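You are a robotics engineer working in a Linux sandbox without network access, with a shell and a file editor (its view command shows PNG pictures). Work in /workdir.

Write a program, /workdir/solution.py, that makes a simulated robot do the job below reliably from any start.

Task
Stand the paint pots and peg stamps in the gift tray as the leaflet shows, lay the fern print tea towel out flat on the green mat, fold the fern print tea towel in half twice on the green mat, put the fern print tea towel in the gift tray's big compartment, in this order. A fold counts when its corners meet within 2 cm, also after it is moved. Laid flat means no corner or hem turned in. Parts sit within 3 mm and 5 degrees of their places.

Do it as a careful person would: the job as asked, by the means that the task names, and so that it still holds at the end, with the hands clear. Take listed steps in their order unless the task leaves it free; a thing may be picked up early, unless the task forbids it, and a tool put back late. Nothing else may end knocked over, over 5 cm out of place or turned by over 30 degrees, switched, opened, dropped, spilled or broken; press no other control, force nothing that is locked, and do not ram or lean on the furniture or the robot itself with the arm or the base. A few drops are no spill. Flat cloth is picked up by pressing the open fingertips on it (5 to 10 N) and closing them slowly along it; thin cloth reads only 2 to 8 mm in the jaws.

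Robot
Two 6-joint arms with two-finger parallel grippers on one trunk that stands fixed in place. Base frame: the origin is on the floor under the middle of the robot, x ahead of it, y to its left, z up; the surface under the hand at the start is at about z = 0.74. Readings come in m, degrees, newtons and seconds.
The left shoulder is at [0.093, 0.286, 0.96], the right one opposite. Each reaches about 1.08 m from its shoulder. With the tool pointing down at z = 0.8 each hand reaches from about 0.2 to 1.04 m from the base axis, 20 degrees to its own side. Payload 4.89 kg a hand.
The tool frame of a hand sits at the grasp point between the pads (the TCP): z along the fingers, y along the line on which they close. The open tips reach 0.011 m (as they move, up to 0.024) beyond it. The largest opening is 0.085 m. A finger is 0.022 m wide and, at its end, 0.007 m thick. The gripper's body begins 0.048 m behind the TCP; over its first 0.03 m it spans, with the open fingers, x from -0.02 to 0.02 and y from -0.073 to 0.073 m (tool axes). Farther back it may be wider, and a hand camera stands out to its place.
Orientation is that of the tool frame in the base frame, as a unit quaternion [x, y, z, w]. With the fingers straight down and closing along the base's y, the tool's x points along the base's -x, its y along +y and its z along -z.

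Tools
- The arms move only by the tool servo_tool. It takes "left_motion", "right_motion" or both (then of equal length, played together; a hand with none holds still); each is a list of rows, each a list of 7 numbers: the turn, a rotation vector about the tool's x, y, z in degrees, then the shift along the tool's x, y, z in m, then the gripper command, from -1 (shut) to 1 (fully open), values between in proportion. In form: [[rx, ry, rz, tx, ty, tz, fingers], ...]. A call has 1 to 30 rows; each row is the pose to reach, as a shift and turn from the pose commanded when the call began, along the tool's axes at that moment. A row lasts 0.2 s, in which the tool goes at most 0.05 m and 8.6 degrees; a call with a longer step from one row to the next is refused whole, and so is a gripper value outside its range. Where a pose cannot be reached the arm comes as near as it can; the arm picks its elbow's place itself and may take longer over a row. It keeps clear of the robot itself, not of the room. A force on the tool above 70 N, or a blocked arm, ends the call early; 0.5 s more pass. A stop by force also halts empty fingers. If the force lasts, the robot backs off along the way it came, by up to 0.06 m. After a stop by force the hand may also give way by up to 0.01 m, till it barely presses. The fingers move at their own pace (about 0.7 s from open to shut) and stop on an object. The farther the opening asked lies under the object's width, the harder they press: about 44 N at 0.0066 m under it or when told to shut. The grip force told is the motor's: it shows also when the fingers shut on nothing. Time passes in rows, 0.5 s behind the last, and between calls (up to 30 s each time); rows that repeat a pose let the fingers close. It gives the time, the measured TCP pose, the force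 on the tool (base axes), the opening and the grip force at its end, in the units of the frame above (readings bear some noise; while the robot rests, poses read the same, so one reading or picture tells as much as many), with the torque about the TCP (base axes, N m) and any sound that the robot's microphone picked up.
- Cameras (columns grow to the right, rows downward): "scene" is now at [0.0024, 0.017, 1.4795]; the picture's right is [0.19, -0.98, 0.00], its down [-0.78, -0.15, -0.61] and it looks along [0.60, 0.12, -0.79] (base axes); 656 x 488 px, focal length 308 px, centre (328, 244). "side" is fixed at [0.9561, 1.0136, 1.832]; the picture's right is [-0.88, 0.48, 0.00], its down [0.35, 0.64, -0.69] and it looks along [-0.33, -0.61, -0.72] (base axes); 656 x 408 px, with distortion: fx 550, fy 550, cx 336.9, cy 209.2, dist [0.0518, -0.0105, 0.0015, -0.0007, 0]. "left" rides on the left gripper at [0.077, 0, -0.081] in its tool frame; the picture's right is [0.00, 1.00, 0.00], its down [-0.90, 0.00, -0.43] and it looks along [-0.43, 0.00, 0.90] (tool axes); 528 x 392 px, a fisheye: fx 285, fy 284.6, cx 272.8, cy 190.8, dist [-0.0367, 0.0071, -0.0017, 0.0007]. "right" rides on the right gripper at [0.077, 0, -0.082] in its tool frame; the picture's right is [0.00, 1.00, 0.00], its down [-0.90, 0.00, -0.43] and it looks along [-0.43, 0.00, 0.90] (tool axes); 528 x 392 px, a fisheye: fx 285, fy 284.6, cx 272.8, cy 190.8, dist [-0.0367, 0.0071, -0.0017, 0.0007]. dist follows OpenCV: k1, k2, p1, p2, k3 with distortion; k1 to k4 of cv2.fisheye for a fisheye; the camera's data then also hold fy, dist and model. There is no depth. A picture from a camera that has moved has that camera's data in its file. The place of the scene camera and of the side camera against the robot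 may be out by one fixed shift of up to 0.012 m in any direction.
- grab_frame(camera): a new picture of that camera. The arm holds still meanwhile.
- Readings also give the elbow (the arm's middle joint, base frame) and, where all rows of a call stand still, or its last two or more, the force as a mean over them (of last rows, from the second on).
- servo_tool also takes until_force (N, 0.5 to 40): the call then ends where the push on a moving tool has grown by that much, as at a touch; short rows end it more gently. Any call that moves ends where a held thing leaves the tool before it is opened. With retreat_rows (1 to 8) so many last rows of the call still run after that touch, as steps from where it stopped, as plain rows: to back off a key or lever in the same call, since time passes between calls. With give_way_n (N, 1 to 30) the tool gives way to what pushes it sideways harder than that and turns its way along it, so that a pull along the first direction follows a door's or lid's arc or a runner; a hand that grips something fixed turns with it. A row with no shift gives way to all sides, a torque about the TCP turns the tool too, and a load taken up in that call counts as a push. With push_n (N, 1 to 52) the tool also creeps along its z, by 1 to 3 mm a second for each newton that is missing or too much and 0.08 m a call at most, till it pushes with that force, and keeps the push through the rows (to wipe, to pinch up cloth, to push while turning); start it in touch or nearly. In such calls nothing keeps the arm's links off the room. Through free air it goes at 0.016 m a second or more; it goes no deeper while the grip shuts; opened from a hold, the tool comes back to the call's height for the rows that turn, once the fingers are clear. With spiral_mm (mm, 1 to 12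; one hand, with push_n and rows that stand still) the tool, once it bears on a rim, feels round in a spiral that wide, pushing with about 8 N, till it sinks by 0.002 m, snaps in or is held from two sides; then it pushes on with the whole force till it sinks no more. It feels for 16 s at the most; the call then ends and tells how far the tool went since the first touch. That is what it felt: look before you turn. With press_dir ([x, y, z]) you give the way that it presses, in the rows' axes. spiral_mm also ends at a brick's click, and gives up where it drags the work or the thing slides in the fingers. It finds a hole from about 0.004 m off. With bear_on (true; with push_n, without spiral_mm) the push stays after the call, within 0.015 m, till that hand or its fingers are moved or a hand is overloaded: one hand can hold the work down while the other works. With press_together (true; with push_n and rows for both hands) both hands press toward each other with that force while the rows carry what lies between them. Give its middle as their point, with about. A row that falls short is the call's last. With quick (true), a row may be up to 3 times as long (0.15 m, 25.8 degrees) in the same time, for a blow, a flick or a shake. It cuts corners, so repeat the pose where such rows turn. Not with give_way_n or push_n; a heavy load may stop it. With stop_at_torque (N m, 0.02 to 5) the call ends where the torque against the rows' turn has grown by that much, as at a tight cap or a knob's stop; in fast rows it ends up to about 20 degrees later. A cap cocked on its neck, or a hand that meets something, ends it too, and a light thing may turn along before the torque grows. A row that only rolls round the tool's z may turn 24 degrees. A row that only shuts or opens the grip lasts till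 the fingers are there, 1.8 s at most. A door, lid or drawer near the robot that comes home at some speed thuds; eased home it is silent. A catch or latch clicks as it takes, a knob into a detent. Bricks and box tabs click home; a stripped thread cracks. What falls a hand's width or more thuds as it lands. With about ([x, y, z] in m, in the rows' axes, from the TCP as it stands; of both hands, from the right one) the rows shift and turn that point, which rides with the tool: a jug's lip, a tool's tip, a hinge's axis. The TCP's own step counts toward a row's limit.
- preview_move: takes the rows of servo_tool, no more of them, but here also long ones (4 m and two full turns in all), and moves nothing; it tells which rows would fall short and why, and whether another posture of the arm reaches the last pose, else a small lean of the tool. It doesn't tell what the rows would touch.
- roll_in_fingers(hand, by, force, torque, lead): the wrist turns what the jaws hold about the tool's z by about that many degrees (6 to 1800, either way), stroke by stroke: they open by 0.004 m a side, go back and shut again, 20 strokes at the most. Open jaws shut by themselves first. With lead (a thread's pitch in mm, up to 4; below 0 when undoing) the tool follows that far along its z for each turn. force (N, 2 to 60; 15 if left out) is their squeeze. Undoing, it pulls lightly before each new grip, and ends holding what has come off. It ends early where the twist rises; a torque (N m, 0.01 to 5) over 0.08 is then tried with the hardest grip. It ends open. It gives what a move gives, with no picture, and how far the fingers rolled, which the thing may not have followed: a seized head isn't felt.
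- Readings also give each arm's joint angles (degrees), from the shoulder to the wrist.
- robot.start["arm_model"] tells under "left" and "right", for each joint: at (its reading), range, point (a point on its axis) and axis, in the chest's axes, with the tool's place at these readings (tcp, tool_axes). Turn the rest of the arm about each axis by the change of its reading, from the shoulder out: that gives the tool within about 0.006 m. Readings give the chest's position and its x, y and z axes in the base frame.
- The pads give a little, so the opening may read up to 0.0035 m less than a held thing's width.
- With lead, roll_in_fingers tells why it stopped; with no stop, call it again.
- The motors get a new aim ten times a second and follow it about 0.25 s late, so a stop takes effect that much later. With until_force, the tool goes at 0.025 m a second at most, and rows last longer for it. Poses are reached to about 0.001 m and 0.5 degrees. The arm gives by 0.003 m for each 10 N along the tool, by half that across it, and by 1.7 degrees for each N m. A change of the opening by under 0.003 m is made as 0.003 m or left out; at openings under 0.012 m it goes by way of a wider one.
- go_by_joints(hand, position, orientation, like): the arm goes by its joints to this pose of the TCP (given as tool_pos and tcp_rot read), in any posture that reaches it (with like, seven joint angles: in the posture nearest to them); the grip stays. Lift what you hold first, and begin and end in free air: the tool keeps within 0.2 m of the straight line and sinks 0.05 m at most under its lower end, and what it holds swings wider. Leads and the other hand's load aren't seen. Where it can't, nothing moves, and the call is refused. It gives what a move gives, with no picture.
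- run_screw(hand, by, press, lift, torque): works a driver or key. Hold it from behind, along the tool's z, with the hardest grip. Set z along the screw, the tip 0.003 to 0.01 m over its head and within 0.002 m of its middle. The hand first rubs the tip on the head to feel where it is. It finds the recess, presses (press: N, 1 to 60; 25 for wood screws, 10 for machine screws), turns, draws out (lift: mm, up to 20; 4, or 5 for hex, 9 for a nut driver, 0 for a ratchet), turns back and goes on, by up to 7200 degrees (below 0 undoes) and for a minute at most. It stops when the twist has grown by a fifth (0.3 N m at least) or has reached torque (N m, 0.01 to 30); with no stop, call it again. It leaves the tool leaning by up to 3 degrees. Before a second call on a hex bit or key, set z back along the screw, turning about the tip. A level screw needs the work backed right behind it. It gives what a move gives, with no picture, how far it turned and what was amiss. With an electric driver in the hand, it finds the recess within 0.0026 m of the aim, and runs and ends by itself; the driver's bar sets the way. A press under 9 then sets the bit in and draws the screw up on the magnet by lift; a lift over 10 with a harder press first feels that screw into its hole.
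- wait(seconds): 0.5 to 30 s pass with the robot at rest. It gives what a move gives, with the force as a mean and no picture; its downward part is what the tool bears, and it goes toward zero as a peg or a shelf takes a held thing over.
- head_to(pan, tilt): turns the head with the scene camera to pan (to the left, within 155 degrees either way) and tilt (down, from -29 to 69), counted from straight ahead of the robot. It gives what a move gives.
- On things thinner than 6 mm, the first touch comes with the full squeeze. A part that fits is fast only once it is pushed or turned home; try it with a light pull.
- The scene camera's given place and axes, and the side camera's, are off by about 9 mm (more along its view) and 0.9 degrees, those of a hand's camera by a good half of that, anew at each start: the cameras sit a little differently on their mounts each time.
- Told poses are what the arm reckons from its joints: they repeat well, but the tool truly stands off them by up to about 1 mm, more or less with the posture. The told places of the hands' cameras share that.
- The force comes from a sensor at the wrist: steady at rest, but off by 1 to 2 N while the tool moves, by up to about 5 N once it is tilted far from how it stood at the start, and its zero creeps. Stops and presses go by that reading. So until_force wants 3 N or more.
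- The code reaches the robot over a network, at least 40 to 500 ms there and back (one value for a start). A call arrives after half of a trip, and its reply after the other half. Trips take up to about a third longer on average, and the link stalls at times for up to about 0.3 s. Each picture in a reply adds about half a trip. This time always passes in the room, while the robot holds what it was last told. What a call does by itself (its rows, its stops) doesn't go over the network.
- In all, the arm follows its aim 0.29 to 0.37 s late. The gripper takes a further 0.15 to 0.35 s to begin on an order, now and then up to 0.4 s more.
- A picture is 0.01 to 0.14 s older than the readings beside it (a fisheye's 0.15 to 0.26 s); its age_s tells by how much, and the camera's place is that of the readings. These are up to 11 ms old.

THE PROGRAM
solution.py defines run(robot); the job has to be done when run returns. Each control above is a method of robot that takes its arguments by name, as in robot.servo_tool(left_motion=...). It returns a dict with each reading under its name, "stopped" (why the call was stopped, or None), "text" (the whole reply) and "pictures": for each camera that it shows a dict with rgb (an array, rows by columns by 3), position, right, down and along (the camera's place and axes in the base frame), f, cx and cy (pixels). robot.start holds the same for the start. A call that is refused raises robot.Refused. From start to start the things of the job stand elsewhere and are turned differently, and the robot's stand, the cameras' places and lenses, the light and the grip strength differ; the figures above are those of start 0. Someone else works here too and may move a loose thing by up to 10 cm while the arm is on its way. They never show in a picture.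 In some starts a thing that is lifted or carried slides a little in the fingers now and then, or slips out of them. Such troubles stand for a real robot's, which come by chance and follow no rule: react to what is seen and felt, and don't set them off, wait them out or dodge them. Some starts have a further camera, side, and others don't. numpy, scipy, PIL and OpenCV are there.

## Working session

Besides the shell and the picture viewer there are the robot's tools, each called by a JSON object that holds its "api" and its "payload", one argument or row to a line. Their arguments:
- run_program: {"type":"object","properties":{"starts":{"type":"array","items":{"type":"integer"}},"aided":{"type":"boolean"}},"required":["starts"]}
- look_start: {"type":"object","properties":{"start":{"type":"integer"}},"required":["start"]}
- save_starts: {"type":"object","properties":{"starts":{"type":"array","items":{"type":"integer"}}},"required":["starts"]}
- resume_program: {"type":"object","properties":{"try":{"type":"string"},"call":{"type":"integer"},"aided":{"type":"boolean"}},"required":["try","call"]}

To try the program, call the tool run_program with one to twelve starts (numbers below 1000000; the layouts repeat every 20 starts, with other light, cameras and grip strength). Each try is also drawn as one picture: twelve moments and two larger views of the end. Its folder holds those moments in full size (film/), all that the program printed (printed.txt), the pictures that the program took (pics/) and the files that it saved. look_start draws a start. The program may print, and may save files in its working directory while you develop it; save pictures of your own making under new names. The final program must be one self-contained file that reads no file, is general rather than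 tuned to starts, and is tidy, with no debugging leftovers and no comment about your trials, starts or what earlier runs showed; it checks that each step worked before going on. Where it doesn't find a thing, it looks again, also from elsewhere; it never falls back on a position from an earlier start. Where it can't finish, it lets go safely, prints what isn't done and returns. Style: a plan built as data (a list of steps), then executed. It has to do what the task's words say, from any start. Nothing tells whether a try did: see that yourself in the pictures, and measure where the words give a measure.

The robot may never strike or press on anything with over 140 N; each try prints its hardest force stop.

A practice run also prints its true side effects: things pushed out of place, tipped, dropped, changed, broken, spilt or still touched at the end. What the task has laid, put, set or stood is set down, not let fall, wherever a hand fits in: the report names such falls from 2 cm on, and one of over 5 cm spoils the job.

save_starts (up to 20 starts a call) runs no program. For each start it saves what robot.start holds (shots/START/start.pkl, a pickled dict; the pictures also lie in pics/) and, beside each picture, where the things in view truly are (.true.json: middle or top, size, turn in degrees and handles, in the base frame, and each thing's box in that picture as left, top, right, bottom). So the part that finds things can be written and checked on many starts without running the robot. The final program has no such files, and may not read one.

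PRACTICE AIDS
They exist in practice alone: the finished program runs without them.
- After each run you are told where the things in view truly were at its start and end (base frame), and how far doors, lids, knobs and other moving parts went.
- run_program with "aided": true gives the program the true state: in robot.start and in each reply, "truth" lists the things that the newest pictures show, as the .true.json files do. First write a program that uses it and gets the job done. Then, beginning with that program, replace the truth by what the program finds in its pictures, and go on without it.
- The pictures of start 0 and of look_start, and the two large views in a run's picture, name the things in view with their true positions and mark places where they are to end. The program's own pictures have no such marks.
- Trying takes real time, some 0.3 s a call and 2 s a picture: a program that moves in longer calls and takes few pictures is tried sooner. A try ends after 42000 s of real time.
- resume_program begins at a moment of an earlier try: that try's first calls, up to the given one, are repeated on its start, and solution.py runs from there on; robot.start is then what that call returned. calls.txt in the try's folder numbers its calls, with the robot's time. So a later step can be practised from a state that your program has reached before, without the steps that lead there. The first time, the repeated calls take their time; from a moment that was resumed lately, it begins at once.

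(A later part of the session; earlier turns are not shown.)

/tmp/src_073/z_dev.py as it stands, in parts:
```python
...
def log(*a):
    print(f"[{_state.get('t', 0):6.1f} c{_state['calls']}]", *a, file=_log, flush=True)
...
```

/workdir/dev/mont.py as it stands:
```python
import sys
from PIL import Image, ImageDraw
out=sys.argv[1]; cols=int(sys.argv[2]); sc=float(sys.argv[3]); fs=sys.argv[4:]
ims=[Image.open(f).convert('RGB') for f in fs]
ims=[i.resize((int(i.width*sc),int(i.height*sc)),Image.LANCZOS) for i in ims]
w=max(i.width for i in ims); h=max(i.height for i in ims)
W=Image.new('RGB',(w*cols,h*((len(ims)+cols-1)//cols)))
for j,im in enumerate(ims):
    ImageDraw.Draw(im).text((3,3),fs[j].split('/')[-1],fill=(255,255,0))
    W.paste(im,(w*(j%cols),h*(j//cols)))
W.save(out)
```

```bash
cd /workdir && F=""; for s in 84 87 98 81 89 95; do d=runs/073_start$s; p=$(grep -B3 "CLASP" $d/log.txt | grep "pic.*left" | tail -1 | awk '{print $NF}'); F="$F $d/$p.png"; echo $s; awk '/FOLD/{n++} n==2' $d/log.txt | grep -v "pic \|swing" | cut -c1-210 | head -9; done; python dev/mont.py dev/m.png 3 1 $F
```

```text
84
[ 426.3 c260] FOLD ab 10 cd 14 bc 10 da 6 ac 14 bd 12 [133.5 139.8 219.9 220.3] [5.5 2.9 4.2 4.4] a(675,53,3) b(685,50,2) c(683,44,10) d(673,48,1)
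[ 428.9 c262]    shift [1.2 2. ]
[ 440.6 c269] s27 release tip [361.8  -0.   62.7] [75.3, 30.3] a(516,66,3) b(526,63,2) c(523,57,10) d(514,62,1)
[ 448.7 c276] o12 area 0.22 [0.7, 0.9, 3.0, 4.2] [144. 212.] T [[516, 66, 743], [526, 63, 742], [523, 57, 750], [514, 62, 741]] open 0.24 top 0.78 sides [10, 10, 14, 5]
[ 461.4 c280] CLASP [0.0108, 0.0303] ['d [-61, -135, 108]', 'c [-76, 409, 195]'] a(512,66,4) b(516,63,4) c(512,58,11) d(510,62,1)
[ 483.3 c299] s36 release tip [501.6 582.4  78.5] [23.7, 30.3] a(471,328,7) b(457,317,23) c(607,393,27) d(623,376,44)
[ 486.0 c301] TROUBLE the towel doesn't lie neatly in the big compartment
87
[ 432.1 c236] FOLD ab 4 cd 11 bc 9 da 7 ac 12 bd 5 [138.6 139.  220.6 222.9] [2.5 1.7 5.  5.9] a(783,44,2) b(784,41,4) c(779,37,11) d(783,37,1)
[ 435.4 c238]    shift [2.1 0.7]
[ 439.2 c240]    stop: stopped in row 4 (left hand): touch  ([0.6204, -0.0166, 0.759], [-0.4, 0.5, 2.3], 0.0757)
[ 448.6 c245] s26 release tip [460.6  -0.3  62.5] [75.3, 30.4] a(626,61,2) b(627,58,5) c(622,54,11) d(627,54,1)
[ 458.4 c252] o11 area 0.22 [0.7, 1.2, 2.1, 2.7] [143. 212.] T [[626, 61, 742], [627, 58, 745], [622, 54, 751], [627, 54, 741]] open 0.23 top 0.76 sides [4, 9, 11, 7]
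[ 471.4 c256] CLASP [0.0097, 0.0304] ['c [-62, -140, 101]', 'd [-96, 402, 205]'] a(626,61,3) b(625,57,5) c(610,62,10) d(627,54,1)
[ 499.9 c275] s35 release tip [718.4 686.6  78.7] [24.6, 30.4] a(829,456,1) b(798,415,31) c(900,585,17) d(872,551,60)
[ 503.5 c277] TROUBLE the towel doesn't lie neatly in the big compartment
98
[ 485.7 c280] FOLD ab 15 cd 12 bc 24 da 10 ac 17 bd 20 [152.2 154.5 221.7 224.6] [4.7 5.6 1.8 5.9] a(773,57,1) b(775,50,14) c(785,69,4) d(773,67,4)
[ 488.6 c282]    shift [2.  1.1]
[ 500.6 c289] s27 release tip [461.1  -0.8  62.5] [75.2, 30.4] a(613,63,1) b(614,56,14) c(625,75,3) d(613,72,3)
[ 508.6 c296] o13 area 0.24 [0.4, 0.7, 0.7, 1.3] [208. 155.] T [[613, 63, 741], [614, 56, 754], [625, 75, 743], [613, 72, 743]] open 0.25 top 0.761 sides [15, 25, 12, 9]
[ 521.3 c300] CLASP [0.0092, 0.0304] ['b [-57, -138, 95]', 'b [-72, 553, 195]'] a(606,63,1) b(605,56,14) c(617,75,3) d(605,72,3)
[ 545.1 c319] s36 release tip [641.  461.3  78.5] [24.4, 30.4] a(748,238,31) b(690,259,11) c(602,165,1) d(552,166,6)
[ 547.7 c321] TROUBLE the towel doesn't lie neatly in the big compartment
81
[ 602.0 c304] FOLD ab 8 cd 12 bc 13 da 13 ac 11 bd 15 [152.7 153.6 221.4 221.7] [4.1 3.1 4.6 4.7] a(818,131,1) b(815,129,8) c(822,140,6) d(811,142,1)
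[ 605.6 c306]    shift [1.3 0.4]
[ 618.0 c313] s28 release tip [561.9  59.9  61.9] [74.8, 29.6] a(716,139,1) b(713,137,8) c(720,148,6) d(709,149,1)
[ 627.4 c320] o14 area 0.25 [0.5, 0.9, 1.0, 1.5] [210. 155.] T [[716, 139, 741], [713, 137, 748], [720, 148, 746], [709, 149, 741]] open 0.25 top 0.756 sides [8, 13, 12, 12]
[ 641.1 c324] CLASP [0.004, 0.0296] ['b [-79, -124, 97]', 'b [-63, 637, 202]'] a(714,139,1) b(697,137,7) c(714,146,6) d(707,150,3)
[ 669.9 c343] s37 release tip [666.9 450.3  78.7] [24.4, 29.6] a(704,220,36) b(775,273,6) c(774,250,17) d(759,220,36)
[ 673.2 c345] TROUBLE the towel doesn't lie neatly in the big compartment
89
[ 517.5 c299] FOLD ab 9 cd 10 bc 10 da 6 ac 10 bd 6 [137.9 138.1 219.6 220.1] [4.1 3.8 4.  4.8] a(791,96,4) b(798,91,4) c(790,88,10) d(793,91,1)
[ 520.4 c301]    shift [ 1.4 -0.2]
[ 523.7 c303]    stop: stopped in row 4 (left hand): touch  ([0.6365, 0.0251, 0.7595], [-0.1, -0.3, 2.0], 0.0756)
[ 531.5 c308] s28 release tip [511.7  36.3  62.7] [75.2, 30.4] a(668,107,4) b(676,102,4) c(668,98,9) d(671,102,1)
[ 539.3 c315] o14 area 0.22 [0.4, 0.7, 1.1, 1.5] [211. 142.] T [[668, 107, 744], [676, 102, 744], [668, 98, 749], [671, 102, 741]] open 0.22 top 0.772 sides [9, 10, 9, 7]
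[ 552.0 c319] CLASP [0.0084, 0.0304] ['c [-68, -128, 98]', 'c [-65, 556, 198]'] a(654,112,3) b(660,107,4) c(650,105,9) d(659,106,1)
[ 577.8 c338] s37 release tip [675.7 472.6  78.6] [24.3, 30.4] a(869,591,7) b(872,587,9) c(848,596,7) d(894,570,31)
[ 582.4 c340] TROUBLE the towel doesn't lie neatly in the big compartment
95
[ 516.6 c299] FOLD ab 8 cd 12 bc 13 da 6 ac 12 bd 10 [133.6 141.5 217.1 219.8] [1.4 6.  6.1 3.7] a(677,74,2) b(670,78,2) c(673,72,13) d(673,69,1)
[ 519.2 c301]    shift [0.3 1.7]
[ 522.5 c303]    stop: stopped in row 4 (left hand): touch  ([0.5209, -0.0003, 0.7593], [-0.3, 1.0, 2.3], 0.0753)
[ 531.2 c308] s28 release tip [361.9  -0.7  63.2] [75.3, 30.0] a(521,73,2) b(514,77,2) c(515,73,13) d(518,69,1)
[ 539.9 c315] o14 area 0.22 [0.4, 1.2, 1.7, 2.3] [210. 146.] T [[521, 73, 742], [514, 77, 742], [515, 73, 753], [518, 69, 741]] open 0.23 top 0.772 sides [8, 12, 13, 5]
[ 553.3 c319] CLASP [0.0055, 0.03] ['c [-74, -128, 96]', 'c [-63, 419, 196]'] a(508,70,2) b(501,74,2) c(500,70,13) d(505,66,1)
[ 579.5 c338] s37 release tip [644.4 559.6  78.3] [24.6, 30.0] a(438,480,7) b(447,476,6) c(453,471,16) d(439,482,6)
```

View /workdir/dev/m.png

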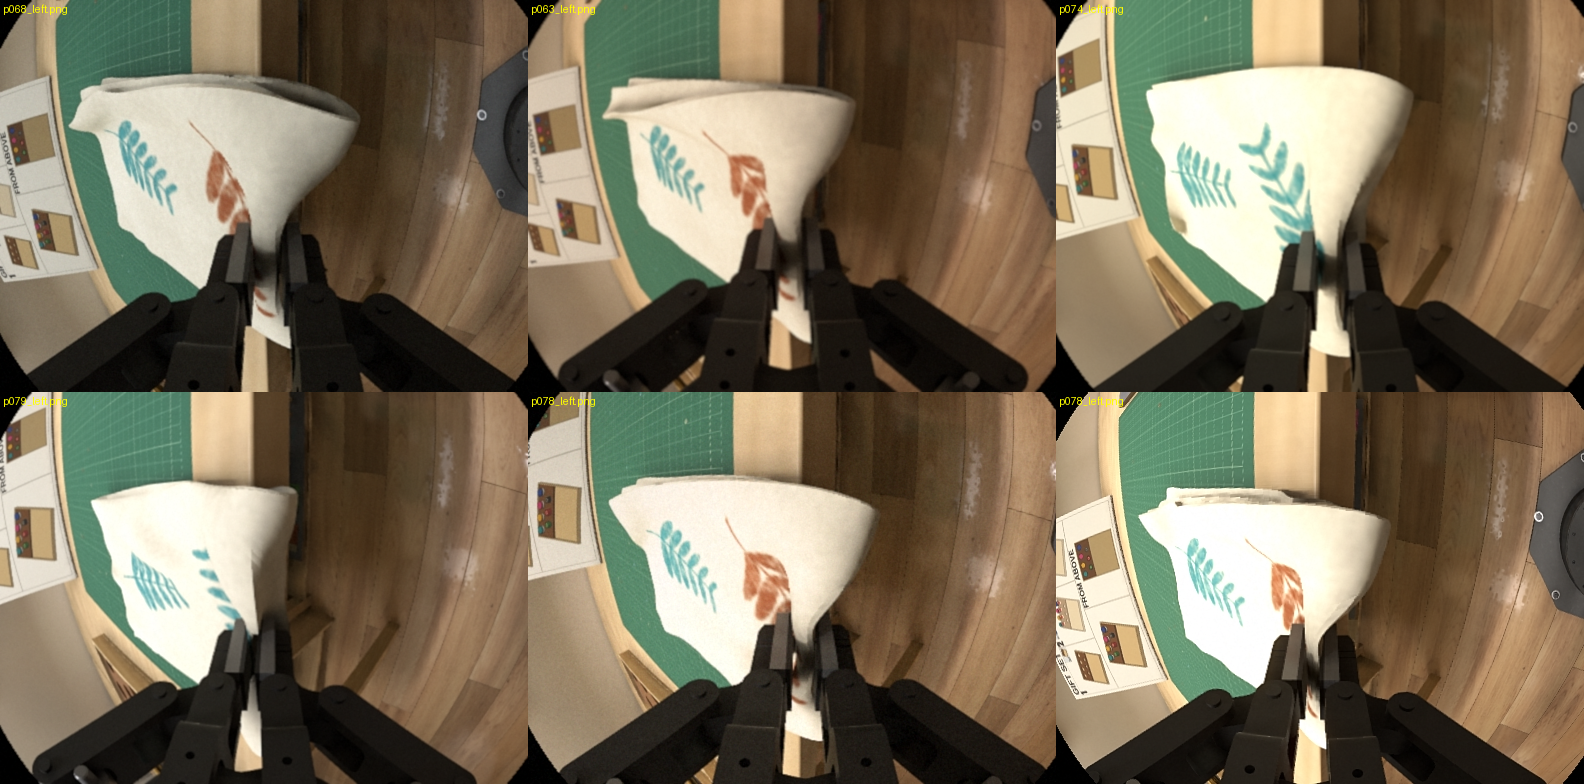

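```bash
cd /workdir && ls -lt exp | awk '{print $5,$8,$9}' | head -50 | tr '\n' ';'; echo; for f in exp/r[0-9]*.py; do echo "$f: $(grep -v '^RES' $f | grep -o 'def [a-z_]*' | tr '\n' ' ' | sed 's/def //g' | cut -c1-120)"; done
```

```text
  ;3458 11:50 res.py;1407 11:50 e2.py;2109 11:16 r19.py;2051 11:03 r16.py;180 10:11 r18.py;8105 10:11 res.json;1074 08:04 dry.py;2022 06:01 e1.py;2421 06:01 full.py;1208 02:02 pv2.py;2239 00:51 r17.py;1621 22:41 pv.py;1784 04:40 r15.py;11116 04:32 r14.py;2540 03:25 r13.py;3713 02:44 r12.py;1796 02:21 r11.py;1126 02:05 r10.py;200 01:38 r9.py;1476 00:26 t5.py;969 23:45 r8.py;1996 23:35 r7.py;799 23:20 r6.py;1347 23:11 r5.py;2282 22:29 r4.py;591 21:44 t4.py;1728 21:25 r3.py;925 21:22 r2.py;2010 21:02 r1.py;260 20:30 t3.py;1680 19:40 t2.py;802 19:34 t1.py;513 19:08 parts1.py;216 18:41 dbg.py;2520 17:56 survey.py;1301 17:52 e5.py;298 17:41 e4.py;993 17:25 e3.py;
exp/r1.py: shake run rub 
exp/r10.py: watch run 
exp/r11.py: fold note 
exp/r12.py: hang legs insist pose carry 
exp/r13.py: legs comb fold_a fold_b 
exp/r14.py: legs comb fold_a hem_line fold_b fold_b watch diag true_tray in_tray stow side_view jaw_pose scoop stow 
exp/r15.py: legs true_tray in_tray _spy_comb finish 
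exp/r16.py: legs true_tray in_tray watch folds clasp 
exp/r17.py: hang start pin drag 
exp/r18.py: run_ 
exp/r19.py: cycle play run_ 
exp/r2.py: corners run 
exp/r3.py: rel run 
exp/r4.py: corners trial run 
exp/r5.py: run 
exp/r6.py: _spy_swing run 
exp/r7.py: corners edge_pinch run sw 
exp/r8.py: corners run press 
exp/r9.py: run 
```

```bash
cd /workdir && grep -v '^RES' exp/r14.py | awk '/^def stow/{n++} n==1' | head -24 | cut -c1-220; grep -v '^RES' exp/r8.py | cut -c1-220; for d in runs/0[2-4]*; do grep -l -i "stow\|scoop\|carry" $d/log.txt 2>/dev/null; done | tr '\n' ' '
```

```text
def stow(bench, cloth, span=0.05, dip=0.004, out=0.004, side=0.0, undo=0.045, stop=False):
    rig, mat = bench.rig, bench.mat; tray = true_tray(rig); cloth.look(); log(fold_truth())
    hems, spine, _ = Folder(cloth).middle_line(direction(mat.yaw))
    outward, length = unit(spine - hems), distance(spine, hems); spine = spine + side * left_of(outward)
    cloth.pinch({"left": Grip(spine - (span - out) * outward, -outward, -outward, yaw=-90.0, span=span, dip=dip)}); legs(rig, 'shut', ['left'])
    depth, yaw = length - span + out, swivel(rig.aim["left"][1])
    angle = min((wrap(tray.yaw + k - heading(outward)) for k in (0, 180)), key=lambda a: abs(yaw + a))
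    way = direction(heading(outward) + angle); rim = tray.point(COMPARTMENT) - 0.128 * way
    cloth.swing(cloth.middle()[:2] - 0.15 * depth * outward, 0.5 * depth, step=0.02)
    cloth.swing(cloth.middle()[:2] - 0.4 * depth * outward, depth + 0.07, step=0.02, rest=2); legs(rig, 'hung', ['left'], 'scene')
    if stop: return
    cloth.swing(rim - 0.035 * way, depth + 0.07, angle)
    cloth.swing(rim - 0.035 * way, depth + 0.008, rest=3); legs(rig, 'outside', ['left'], 'scene')
    radius = depth - 0.025; rim_height = TRAY_RIM - TABLE
    for a in (15, 35, 55, 75):
        cloth.swing(rim + radius * np.sin(np.radians(a)) * way * (0.9 if a > 20 else 1), rim_height + radius * np.cos(np.radians(a)) * (0.9 if a > 40 else 1), step=0.015)
    legs(rig, 'low', ['left'])
    cloth.swing(tray.point(COMPARTMENT) + (depth - length / 2) * way, 0.03, step=0.012); legs(rig, 'end', ['left']); log(in_tray(tray))
    if undo: cloth.smooth_out(undo, TRAY_FLOOR + 0.005)
    else: cloth.swing(cloth.middle(), 0.014, step=0.01); cloth.release('left', opening=0.045)
    bench.look('left', tray.point(COMPARTMENT)); log(fold_truth(), in_tray(tray)); print(fold_truth())
def side_view(bench, spot, hand='left'):
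    axes = tool(-90 * SIDE[hand], 55)
    bench.rig.go(hand, (at(np.array(spot) + [0, 0.13 * SIDE[hand]], TABLE + 0.12), axes, WIDE), (at(np.array(spot) + [0, 0.11 * SIDE[hand]], TABLE + 0.035),), rest=1); snap(bench.rig, hand)

def corners():
    return np.array(TRUTH['fern print tea towel']['own_corners'])
@guarded
def run(robot):
    name, bench, rig, cloth = resumed(robot)
    bench.park('left'); hand = 'right'; axes = tool(45)
    def press(spot, secs, force, slide=None):
        place = cloth.touching(spot, axes, 0.008)
        rig.go(hand, (place + 0.06 * UP, axes, 0.008), (place + 0.02 * UP,), rest=1)
        rig.go(hand, (place,), step=0.005, until_force=5)
        rig.go(hand, (None,), rest=2, push_n=force, bear_on=True)
        if secs: rig.robot.wait(seconds=secs)
        snap(rig, hand, 'pressed')
        if slide is not None: rig.go(hand, (rig.aim[hand][0] + at(slide, 0.0),), step=0.004, push_n=force)
        rig.go(hand, (place + 0.05 * UP,), rest=5); snap(rig, hand, 'after %s s %s N' % (secs, force))
    snap(rig, hand, 'before')
    b = corners()[1][:2]
    press(b + [0.002, 0.004], 0, 9)
    press(b + [0.002, 0.004], 30, 9)
    press(b + [0.002, 0.004], 2, 40)
runs/041_start0/log.txt 
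```

```bash
cd /workdir && diff /tmp/src_070/j_cloth.py /tmp/src_068/j_cloth.py | grep '^<' | cut -c1-200; awk '/def turn_round/,/def first/' /tmp/src_070/l_fold.py; awk '/def stow/,0' /tmp/src_070/l_fold.py; for r in 069 070; do grep -v "pic \|swing" runs/${r}_start64/log.txt | cut -c1-200 | head -16;  python dev/stow.py ${r}_start64; done
```

```text
<         for hand in sorted(grips, key=lambda h: -self.rig.aim[h][0][2]):
<     def slide(self, hand, grip, goal, twist=0.0):
<         """Presses the open fingertips on all layers, slides them till the grip's spot is at a goal and twists them there."""
<         stopped = rig.go(hand, (rig.aim[hand][0] + at(goal - grip.spot, 0.0),), step=0.008, rest=1, push_n=5.0)
<         for angle in [twist / 2] * 2 if twist else []:
<             turns = ((None, turn("z", share * angle) @ rig.aim[hand][1]) for share in np.linspace(0, 1, 21)[1:])
<             stopped = stopped or rig.go(hand, *turns, rest=1, push_n=5.0)
<         self.check(stopped)
<     def hoist(self, longest=0.49):
<         self.stretch(longest)
    def turn_round(self):
        """Slides the folded towel to the table's edge and turns it there, so that its open end stands out."""
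        cloth, mat, outward = self.cloth, self.bench.mat, self.side(180)[1]
        middle, length = cloth.outline.frame().mean(0), cloth.outline.sides()[2:].mean()
        goal = mat.point([length / 2 - DEEP - mat.half[0] - MARGIN, np.clip(mat.local(middle)[1], -0.08, 0.08)])
        grip = Grip(middle, outward, left_of(outward), centred=True, yaw=90.0, span=0.075)
        cloth.slide("left", grip, goal, wrap(mat.yaw + 180 - heading(outward)) - 180)
        if not is_quarter(cloth.look(NEARER)):
            raise Trouble("the folds have shifted")

    def stow(self):
        """Clamps the open end, which keeps the corners together, and draws the towel over the rim into the big compartment."""
        cloth, mat, tray = self.cloth, self.bench.mat, self.bench.tray
        self.to_edge(DEEP)
        length, overhang = cloth.outline.sides()[2:].mean(), self.overhang()
        cloth.clasp({"left": crossing(self.side(180), self.edge())}, direction(mat.yaw), overhang)
        depth, way = length - overhang + 0.002, direction(90 + wrap(tray.yaw - 90, 180))
        rim, lean = tray.point(COMPARTMENT) - tray.half[0] * way, -25 * way
        cloth.swing(cloth.middle()[:2] + 0.15 * depth * direction(mat.yaw), 0.5 * depth, step=0.02)
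        cloth.swing(cloth.middle()[:2] + 0.4 * depth * direction(mat.yaw), depth + 0.07, step=0.02)
        cloth.swing(rim - 0.15 * way, depth + 0.07, heading(way) - mat.yaw, lean=lean, rest=3)
        for along, height in ((-0.145, depth), (-0.04, depth - 0.04), (0.04, 0.075), (0.14, 0.045)):
            cloth.swing(rim + along * way, height, lean=lean, step=0.015)
        cloth.swing(tray.point(COMPARTMENT) + (depth - length / 2 - 0.02) * way, 0.02, lean=-34 * way, step=0.012)
        cloth.release("left", opening=0.024)
        if not is_stowed(tray.local(cloth.look_at_tray()[0])):
            raise Trouble("the towel doesn't lie neatly in the big compartment")


    def stow(self):
        """Clamps the open end, which keeps the corners together, and draws the towel over the rim into the big compartment."""
        cloth, mat, tray = self.cloth, self.bench.mat, self.bench.tray
        self.to_edge(DEEP)
        length, overhang = cloth.outline.sides()[2:].mean(), self.overhang()
        cloth.clasp({"left": crossing(self.side(180), self.edge())}, direction(mat.yaw), overhang)
        depth, way = length - overhang + 0.002, direction(90 + wrap(tray.yaw - 90, 180))
        rim, lean = tray.point(COMPARTMENT) - tray.half[0] * way, -25 * way
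        cloth.swing(cloth.middle()[:2] + 0.15 * depth * direction(mat.yaw), 0.5 * depth, step=0.02)
        cloth.swing(cloth.middle()[:2] + 0.4 * depth * direction(mat.yaw), depth + 0.07, step=0.02)
        cloth.swing(rim - 0.15 * way, depth + 0.07, heading(way) - mat.yaw, lean=lean, rest=3)
        for along, height in ((-0.145, depth), (-0.04, depth - 0.04), (0.04, 0.075), (0.14, 0.045)):
            cloth.swing(rim + along * way, height, lean=lean, step=0.015)
        cloth.swing(tray.point(COMPARTMENT) + (depth - length / 2 - 0.02) * way, 0.02, lean=-34 * way, step=0.012)
        cloth.release("left", opening=0.024)
        if not is_stowed(tray.local(cloth.look_at_tray()[0])):
            raise Trouble("the towel doesn't lie neatly in the big compartment")


[ 440.0 c0] resumed 068_start64:263 440.0 {}
[ 447.1 c7] o01 area 0.24 [0.6, 1.5, 2.5, 3.1] [150. 222.] T [[676, 49, 741], [681, 52, 742], [681, 41, 751], [677, 41, 741]] open 0.24 top 0.773 sides [6, 14, 11, 8]
[ 447.1 c7] START ab 6 cd 11 bc 14 da 8 ac 14 bd 12 a(676,49,1) b(681,52,2) c(681,41,11) d(677,41,1)
[ 451.2 c10]    shift [-0.6 -1. ]
[ 454.5 c12]    stop: stopped in row 4 (left hand): touch  ([0.572, -0.0157, 0.7586], [-0.1, 0.8, 2.1], 0.0755)
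[ 472.9 c19] s02 release tip [422.2  -9.3  62.4] [75.2, 29.5] a(326,-81,-10) b(321,-83,-10) c(317,-71,-2) d(326,-73,-13)
[ 482.4 c26] o02 area 0.23 [1.2, 1.6, 1.7, 5.1] [224. 145.] T [[326, -81, 730], [321, -83, 730], [317, -71, 738], [326, -73, 727]] open 0.23 top 0.758 sides [5, 15, 14, 9]
[ 482.4 c26] FOLD ab 5 cd 14 bc 15 da 9 ac 16 bd 12 [130.4 144.1 208.1 219.1] [0.8 3.1 6.2 8.6] a(326,-81,-10) b(321,-83,-10) c(317,-71,-2) d(326,-73,-13)
[ 494.2 c30] CLASP [0.0065, 0.0295] ['d [-50, -27, -11]', 'c [122, 275, 209]'] a(315,-67,2) b(308,-66,7) c(316,-73,32) d(316,-62,0)
[ 520.0 c49] s11 release tip [498.6 593.9  77.7] [23.5, 29.5] a(563,605,18) b(562,615,17) c(554,615,6) d(556,598,22)
[ 522.8 c51] FOLD ab 10 cd 23 bc 14 da 11 ac 18 bd 19 [130.4 144.1 208.1 219.1] [0.8 3.1 6.2 8.6] a(563,605,18) b(562,615,17) c(554,615,6) d(556,598,22)
[ 522.8 c51] END mid [-14.7  -6.5] z [13, 12, 1, 17] top 0.788 ab 10 cd 23 bc 14 da 11 ac 18 bd 19
== 069_start64 [ 494.2 c30] CLASP [0.0065, 0.0295] ['d [-50, -27, -11]', 'c  a(315,-67,2) b(308,-66,7) c(316,-73,32) d(316,-62,0)
swi w6.0 tip -305  280  91 | a-349  321 102 | b-348  323 112 | c-368  285 129 | d-345  319 103
swi w6.0 tip -324  208 257 | a-367  248 268 | b-367  250 277 | c-386  211 295 | d-366  246 267
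swi w5.5 tip -150   -0 257 | a-164  -61 276 | b-159  -62 283 | c-103  -49 277 | d-164  -52 275
swi w5.5 tip -145   -0 187 | a-159  -60 206 | b-154  -62 213 | c -96  -47 206 | d-160  -52 205
swi w5.5 tip  -40   -0 147 | a -53  -61 165 | b -50  -62 172 | c  14  -38 164 | d -54  -52 164
swi w5.5 tip   40    0  75 | a  27  -59  97 | b  30  -61 105 | c  69  -59 104 | d  26  -51  94
swi w5.5 tip  150   -0  50 | a 137  -59  73 | b 140  -60  81 | c 178  -59  78 | d 136  -50  69
swi w5.5 tip  208   -0  20 | a 201  -59  46 | b 205  -61  54 | c 240  -59  43 | d 198  -50  40
rel w23.5 tip  247    0  78 | a 241  -65  18 | b 251  -67  17 | c 253  -59   6 | d 237  -56  22
[ 440.0 c0] resumed 068_start64:263 440.0 {}
[ 446.9 c7] o01 area 0.24 [0.8, 1.8, 2.9, 3.3] [151. 221.] T [[676, 49, 741], [681, 52, 742], [681, 41, 751], [677, 41, 741]] open 0.24 top 0.773 sides [6, 14, 11, 8]
[ 446.9 c7] START ab 6 cd 11 bc 14 da 8 ac 14 bd 12 a(676,49,1) b(681,52,2) c(681,41,11) d(677,41,1)
[ 451.3 c10]    shift [-0.2 -1.5]
[ 454.9 c12]    stop: stopped in row 4 (left hand): touch  ([0.5735, -0.017, 0.7585], [0.0, 1.1, 1.7], 0.0755)
[ 473.4 c19] s02 release tip [421.6  -9.3  61.9] [75.2, 29.5] a(321,-65,-19) b(316,-64,-20) c(311,-53,-10) d(326,-56,-24)
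[ 482.7 c26] o02 area 0.23 [1.4, 1.5, 4.3, 7.2] [144. 226.] T [[321, -65, 721], [316, -64, 720], [311, -53, 730], [326, -56, 716]] open 0.24 top 0.767 sides [5, 16, 21, 11]
[ 482.7 c26] TROUBLE the folds have shifted
[ 482.7 c26] FOLD ab 5 cd 21 bc 16 da 11 ac 18 bd 13 [129.4 145.4 201.  225.4] [4.2 3.9 5.7 8.3] a(321,-65,-19) b(316,-64,-20) c(311,-53,-10) d(326,-56,-24)
[ 494.6 c30] CLASP [0.0053, 0.0295] ['a [-44, -32, 6]', 'c [127, 292, 225]'] a(323,-39,-17) b(311,-43,-12) c(309,-56,17) d(335,-39,-26)
[ 519.8 c49] s11 release tip [502.3 579.4  78.1] [24.5, 29.5] a(576,595,18) b(575,603,17) c(564,602,6) d(571,588,25)
[ 522.6 c51] FOLD ab 8 cd 25 bc 16 da 11 ac 18 bd 17 [129.4 145.4 201.  225.4] [4.2 3.9 5.7 8.3] a(576,595,18) b(575,603,17) c(564,602,6) d(571,588,25)
[ 522.6 c51] END mid [1.  5.9] z [13, 12, 1, 20] top 0.788 ab 8 cd 25 bc 16 da 11 ac 18 bd 17
== 070_start64 [ 494.6 c30] CLASP [0.0053, 0.0295] ['a [-44, -32, 6]', 'c [  a(323,-39,-17) b(311,-43,-12) c(309,-56,17) d(335,-39,-26)
swi w4.5 tip -288  275  92 | a-309  322  93 | b-311  323 100 | c-348  305 124 | d-304  319  77
swi w4.5 tip -308  202 260 | a-326  251 270 | b-327  252 276 | c-370  228 293 | d-314  245 250
swi w4.5 tip -150   -0 260 | a-185  -34 275 | b-183  -39 279 | c-100  -49 280 | d-190  -29 261
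swi w4.5 tip -145    0 190 | a-180  -34 205 | b-179  -38 209 | c -97  -51 212 | d-185  -29 191
swi w4.5 tip  -40   -0 150 | a -74  -34 167 | b -73  -41 167 | c   5  -55 172 | d -80  -27 152
swi w4.5 tip   40    0  75 | a   5  -37  97 | b   9  -49 102 | c  72  -63 102 | d  -1  -25  78
swi w4.5 tip  140   -0  45 | a 106  -38  71 | b 112  -53  78 | c 168  -65  72 | d  99  -23  49
swi w4.5 tip  193   -0  20 | a 162  -37  49 | b 186  -61  62 | c 226  -64  42 | d 154  -25  29
rel w24.5 tip  232    0  78 | a 228  -75  18 | b 236  -76  17 | c 238  -65   6 | d 223  -68  25
```

```bash
cd /workdir && tail -7 runs/073_start96/log.txt | cut -c1-420; python dev/fs.py runs/073_start93 | cut -c1-2600; python dev/fs.py runs/073_start90 | cut -c1-2600
```

```text
[ 313.6 c181] s09 swing tip [405.4 175.1  25.2] [2.8, 2.8] a(409,186,-94) b(404,-246,-92) c(395,-248,-95) d(391,188,-91)
[ 317.4 c183] s10 swing tip [612.9 175.5  18. ] [2.8, 2.8] a(503,188,1) b(505,-247,4) c(499,-247,10) d(499,188,3)
[ 320.3 c185] s11 swing tip [638.  175.7 157.6] [2.8, 2.8] a(660,185,41) b(642,-244,39) c(635,-247,37) d(634,188,39)
[ 324.0 c187] s12 swing tip [868.6 122.3 157.4] [2.8, 2.8] a(876,116,38) b(447,104,39) c(447,111,36) d(880,142,40)
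[ 325.1 c188]    CHECK a hand didn't get there with the towel {'left': (0.0028, [868.0, 124.0, 915.0]), 'right': (0.0028, [456.0, 116.0, 908.0])} fell short
[ 325.1 c188] TROUBLE a hand didn't get there with the towel
[ 325.1 c188] END mid [-146.2  360.3] z [27, 21, 19, 29] top 0.918 ab 429 cd 435 bc 6 da 27 ac 429 bd 435
073_start93: |c19 o01 .24 L4d hang |c34 o02 .31 R2b diag s441> |c59 o03 .55 L3a hem  s360< |c85 o04 .59 L2d hang |c100 o05 .59 R2b diag s490> |c124 o06 .56 L3a hem  s367< |c150 o07 .89 (421 275 368 279) R2c L3d LAY s327> |c179 o08 .94 (434 270 372 280) |c197 o09 .98 (436 290 374 285) |c215 o10 .99 (435 294 374 287) |c233 o11 .98 (435 289 367 270) L2a R2b LAY s380< |c262 o12 .99 (418 254 399 272) |c280 o13 .99 (417 255 400 268) |c298 o14 .99 (415 254 399 275) |c316 o15 .99 (418 255 400 266) R40c L40d |c335 o16 .98 (417 253 391 264) R2c L2d LAY s328< |c364 o17 .80 R2b L2a LAY s388> |c393 o18 .88 (409 217 406 275) R2b L2a LAY !empty! towel isn't in fing hang |c417 o19 .39 R3b diag s397> |c442 o20 .79 RuntimeError: CAPPED RuntimeError: CAPPED
073_start90: |c19 o01 .24 L4d hang |c34 o02 .34 R3b diag s375> |c59 o03 .56 L3a hem  s401< |c85 o04 .58 L3d hang |c100 o05 .43 R3b diag s471> |c125 o06 .53 L3a hem  s361< |c151 o07 .83 R40c L40d |c170 o08 .85 L2a R4b LAY s367< |c199 o09 .83 R4c L3d LAY s315> |c228 o10 .92 (426 270 358 277) L3a R3b LAY s347> |c257 o11 .77 R3b L3a LAY s366> |c286 o12 .78 R3b L4a LAY s361> |c315 o13 .73 R3c hang |c331 o14 .42 L3a diag s490> |c355 o15 .56 L2d R3c hem  s339< |c385 o16 .84 RuntimeError: CAPPED RuntimeError: CAPPED
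```

```bash
cd /workdir && python dev/mont.py dev/m.png 5 0.62 runs/073_start93/o{03,04,06,07,08,11,12,16,17,18}.png runs/073_start90/o{03,04,06,07,08,09,10,11,12,16}.png; python - <<'E'
import re
for s in (93,90):
    for l in open(f'/workdir/runs/073_start{s}/log.txt'):
        if 'pinch' in l or 'stretch' in l or ' area ' in l:
            l=re.sub(r'T \[\[.*','',l.strip()); l=re.sub(r'^\[ *[\d.]+ c\d+\] ','',l); l=re.sub(r' yaw.* w ',' w',l); l=re.sub(r'took \d+','',l)
            if 'area' in l: print(); print(l[:40],end=' ')
            else: print(re.sub(r'\[ *[-\d.]+ +[-\d. ]+\]','',l.replace('pinch ','').replace('stretch ',''))[:75],end='; ')
    print()
E
```

```text
o01 area 0.24 [1.4, 1.6, 3.0, 3.0] [207. left  w0.0035  d [-28, -12, -8]; 
o02 area 0.31 [1.1, 10.3, 10.8, 12.7] [4 right  w0.0021  b [29, -2, -17]; 0.340 -> 0.441 of 0.490 [0.0035, 0.0021] ['d [-17, -14, 29]', 'b [28, -1, -; 
o03 area 0.55 [0.1, 0.2, 2.0, 2.8] [414. left  w0.0028  a [31, 9, 1]; 0.321 -> 0.360 of 0.440 [0.0028, 0.0021] ['a [32, -7, 2]', 'b [28, 0, -18]'; 
o04 area 0.59 [2.0, 2.7, 2.7, 3.6] [320. left  w0.0024  d [-13, 2, -17]; 
o05 area 0.59 [0.5, 4.6, 5.0, 9.1] [479. right  w0.0021  b [30, 0, -14]; 0.403 -> 0.490 of 0.490 [0.0024, 0.0021] ['d [-20, 2, -11]', 'b [32, 2, 3]'; 
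o06 area 0.56 [0.2, 0.4, 4.5, 7.9] [483. left  w0.0032  a [32, 1, 1]; 0.349 -> 0.367 of 0.390 [0.0032, 0.0021] ['a [32, 3, 0]', 'b [30, 2, 6]']; 
o07 area 0.89 [0.3, 1.0, 2.2, 3.6] [299. right  w0.0018  c [-5, 4, 2]; left  w0.0028  d [-8, 2, 2]; 0.302 -> 0.327 of 0.434 [0.0024, 0.0018] ['d [-9, 1, 5]', 'c [-23, -4, 29]'; 
o08 area 0.94 [0.3, 0.7, 2.4, 4.7] [435. 
o09 area 0.98 [0.4, 0.6, 0.7, 0.9] [437. 
o10 area 0.99 [0.2, 0.6, 1.1, 1.5] [441. 
o11 area 0.98 [0.2, 0.5, 0.6, 3.2] [438. left  w0.0024  a [12, 12, 1]; right  w0.0018  b [4, -13, 0]; 0.332 -> 0.380 of 0.434 [0.0024, 0.0018] ['a [12, 14, 7]', 'b [-10, -4, 26]; 
o12 area 0.99 [0.5, 0.7, 3.1, 4.4] [441. 
o13 area 0.99 [0.4, 0.4, 3.3, 3.5] [441. 
o14 area 0.99 [0.1, 0.4, 3.0, 3.9] [441. 
o15 area 0.99 [0.2, 0.3, 3.4, 3.4] [441. right  w0.0403  c [-7, -37, 65]; left  w0.0395  d [-8, 10, 68]; 
o16 area 0.98 [0.1, 0.7, 3.4, 3.6] [437. right  w0.0024  c [-9, -12, 1]; left  w0.0021  d [-7, 1, 3]; 0.315 -> 0.328 of 0.434 [0.0021, 0.0024] ['d [-30, -9, 11]', 'c [-8, -8, 14; 
o17 area 0.80 [0.3, 0.6, 3.7, 4.8] [255. right  w0.0018  b [-31, 8, -24]; left  w0.0018  a [-9, 10, 1]; 0.343 -> 0.388 of 0.434 [0.0021, 0.0018] ['a [-17, 3, 8]', 'b [-12, 25, 35]; 
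o18 area 0.88 [0.2, 0.8, 2.8, 3.0] [296. right  w0.0024  b [-8, 5, 3]; left  w0.0024  a [-11, 0, 2]; 
o19 area 0.39 [1.8, 6.0, 7.3, 7.5] [456. right  w0.0032  b [-28, -18, -24]; 0.362 -> 0.397 of 0.490 [0.0024, 0.0032] ['a [-11, 0, 4]', 'b [-40, -6, -22; 
o20 area 0.79 [0.9, 3.2, 3.5, 3.6] [283. File "solution.py", line 2283, in _spy_pinch; try: _pinch(self, grips); File "solution.py", line 1572, in pinch; cloth.pinch(move.grips); File "solution.py", line 2285, in _spy_pinch; 

o01 area 0.24 [1.7, 1.8, 3.0, 3.2] [205. left  w0.0035  d [-28, -10, -7]; 
o02 area 0.34 [1.6, 4.2, 9.2, 10.1] [373 right  w0.0029  b [14, -17, 2]; 0.310 -> 0.375 of 0.490 [0.0032, 0.0029] ['d [-18, -14, 29]', 'b [1, -20, 3; 
o03 area 0.56 [0.1, 3.7, 7.3, 7.9] [268. left  w0.0029  a [31, -2, -15]; 0.346 -> 0.401 of 0.440 [0.0029, 0.0029] ['a [32, -3, -16]', 'b [-21, 27, 4; 
o04 area 0.58 [0.7, 0.7, 1.7, 4.0] [418. left  w0.0026  d [-31, 2, -13]; 
o05 area 0.43 [1.1, 8.5, 8.9, 9.8] [157. right  w0.0029  b [23, -13, -17]; 0.387 -> 0.471 of 0.490 [0.0026, 0.0029] ['d [-31, -1, -11]', 'b [27, -8, 9; 
o06 area 0.53 [0.1, 0.2, 2.3, 6.3] [446. left  w0.0029  a [30, -11, -9]; 0.322 -> 0.361 of 0.390 [0.0026, 0.0029] ['a [31, -10, -8]', 'b [24, -6, 8]; 
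o07 area 0.83 [1.1, 1.7, 2.2, 2.5] [410. right  w0.04  c [-23, -23, 67]; left  w0.04  d [-2, 38, 68]; 
o08 area 0.85 [0.7, 1.9, 2.0, 8.5] [417. left  w0.0016  a [15, 12, 2]; right  w0.0035  b [22, -6, -16]; 0.328 -> 0.367 of 0.434 [0.0016, 0.0035] ['a [14, 8, 13]', 'b [23, -6, -8]'; 
o09 area 0.83 [1.1, 1.2, 1.8, 5.4] [425. right  w0.0035  c [-2, 0, 1]; left  w0.0029  d [-9, 15, 2]; 0.293 -> 0.315 of 0.434 [0.0026, 0.0035] ['d [-7, 7, 14]', 'c [-2, 0, 2]']; 
o10 area 0.92 [0.9, 1.3, 1.4, 5.4] [432. left  w0.0029  a [11, 14, 2]; right  w0.0026  b [14, -1, 1]; 0.329 -> 0.347 of 0.434 [0.0026, 0.0026] ['a [11, 17, 2]', 'b [12, -1, 1]']; 
o11 area 0.77 [0.6, 0.7, 4.9, 5.7] [251. right  w0.0029  b [6, -5, 1]; left  w0.0026  a [29, 16, 1]; 0.341 -> 0.366 of 0.434 [0.0026, 0.0029] ['a [32, 12, -8]', 'b [8, -9, 2]']; 
o12 area 0.78 [0.4, 1.0, 2.6, 4.5] [244. right  w0.0029  b [23, 7, -19]; left  w0.0038  a [25, 3, -9]; 0.331 -> 0.361 of 0.434 [0.0035, 0.0029] ['a [24, 2, -9]', 'b [23, 6, -19]'; 
o13 area 0.73 [0.8, 1.6, 3.3, 3.7] [456. right  w0.0029  c [26, -11, -16]; 
o14 area 0.42 [1.0, 3.3, 3.6, 7.6] [474. left  w0.0029  a [-33, -7, -4]; 0.401 -> 0.490 of 0.490 [0.0029, 0.0029] ['a [-34, -6, -3]', 'c [28, -10, -; 
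o15 area 0.56 [2.7, 3.3, 4.5, 5.0] [214. left  w0.0016  d [23, -8, -25]; right  w0.0032  c [46, -16, -28]; 0.310 -> 0.339 of 0.390 [0.0013, 0.0029] ['d [6, -19, 53]', 'c [49, -12, -2; 
o16 area 0.84 [0.4, 2.5, 3.1, 4.3] [446. File "solution.py", line 2283, in _spy_pinch; try: _pinch(self, grips); File "solution.py", line 1572, in pinch; cloth.pinch(move.grips); File "solution.py", line 2285, in _spy_pinch; 
```

View /workdir/dev/m.png

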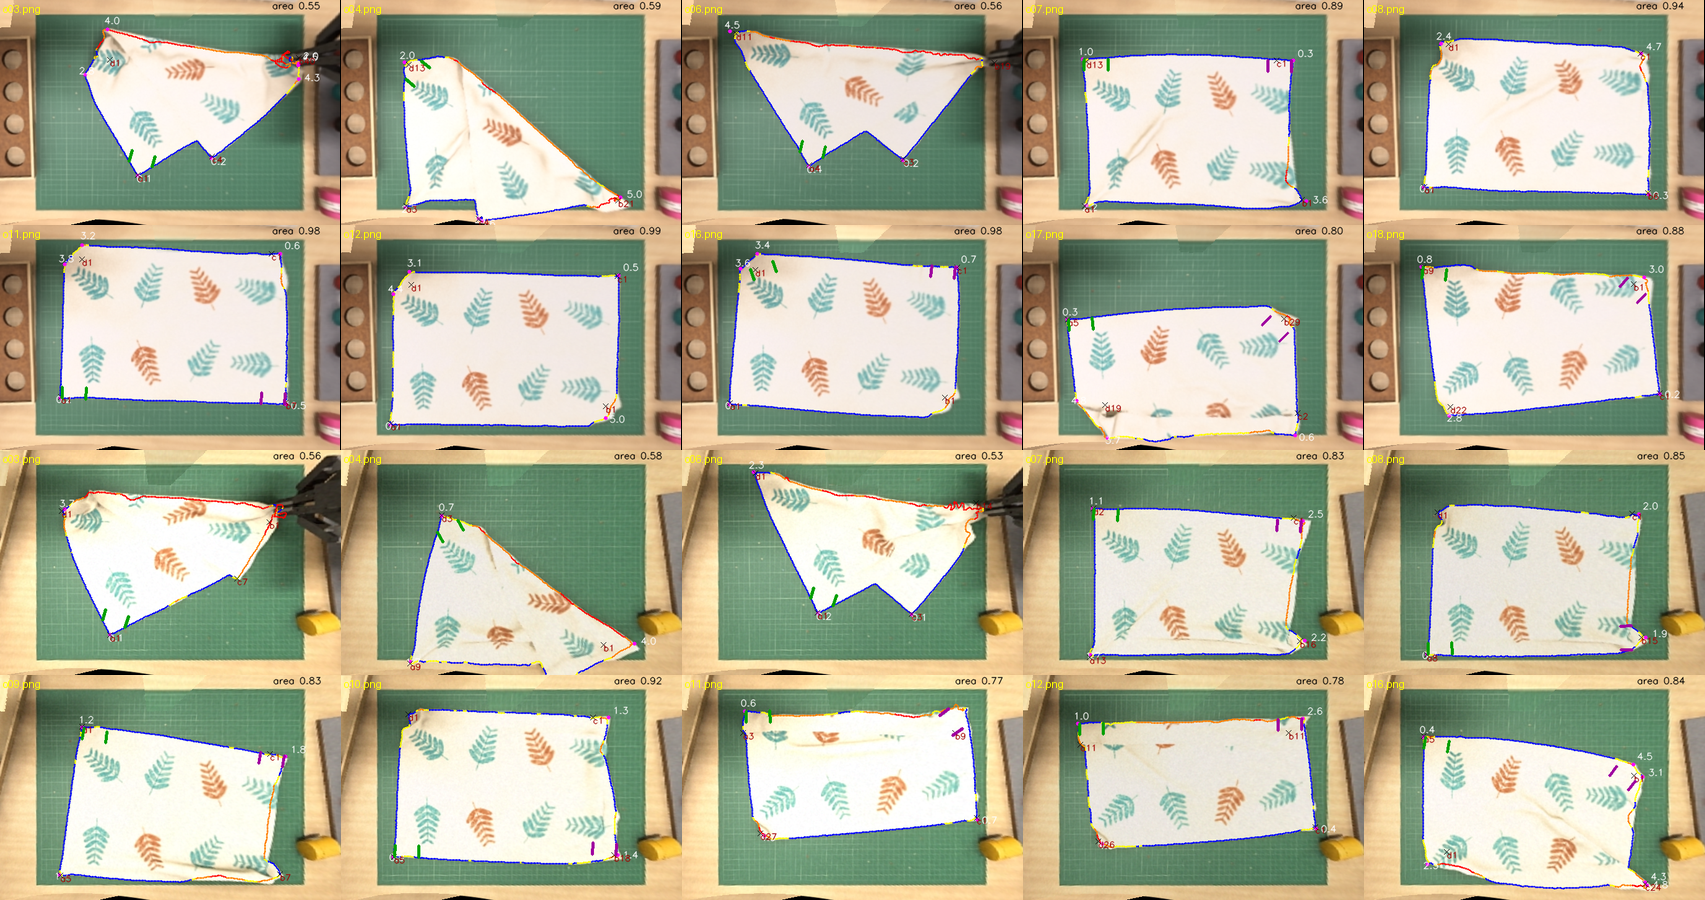

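```bash
cd /workdir && tail -3 runs/073_start96/calls.txt | cut -c1-600; grep "pinch" runs/073_start96/log.txt | tail -2; grep "pinch" runs/073_start87/log.txt | tail -2; grep "pinch" runs/073_start98/log.txt | tail -2; grep "swing tip" runs/073_start87/log.txt | sed -n 6,9p | cut -c1-100; python dev/mont.py dev/m.png 2 1 runs/073_start96/s12.png runs/073_start87/s12.png
```

```text
186 324.0 s servo_tool
187 324.1 s grab_frame
188 325.1 s servo_tool
[ 302.6 c170] pinch left [666.1 165.9] yaw 89 tilt 0 w 0.0028 took 20 d [-15, 115, 0]
[ 302.6 c170] pinch right [ 670.4 -239.7] yaw 89 tilt 0 w 0.0028 took 20 b [11, -113, 2]
[ 325.2 c166] pinch left [664.5 264. ] yaw 88 tilt 0 w 0.0031 took 22 a [-16, 115, 1]
[ 325.2 c166] pinch right [ 653.2 -139.5] yaw 88 tilt 0 w 0.0035 took 22 b [13, 110, -9]
[ 382.8 c211] pinch left [652.5 118. ] yaw 90 tilt 0 w 0.0023 took 20 d [-19, 114, -1]
[ 382.8 c211] pinch right [ 647.3 -285.4] yaw 90 tilt 0 w 0.0028 took 20 b [15, -111, -3]
[ 346.1 c181] s11 swing tip [636.9 273.2 157.6] [3.1, 3.5] a(630,289,40) b(624,-143,44) c(638,-145,3
[ 350.6 c183] s12 swing tip [865.  122.2 157.4] [3.1, 3.5] a(883,126,39) b(450,127,43) c(446,114,39)
[ 352.3 c185] s13 swing tip [865.  120.1 132.4] [3.1, 3.5] a(883,119,14) b(450,130,19) c(446,117,14)
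[ 355.1 c187] s14 swing tip [864.9  25.1  98.5] [3.1, 3.5] a(880,85,1) b(451,81,9) c(446,75,1) d(879
```

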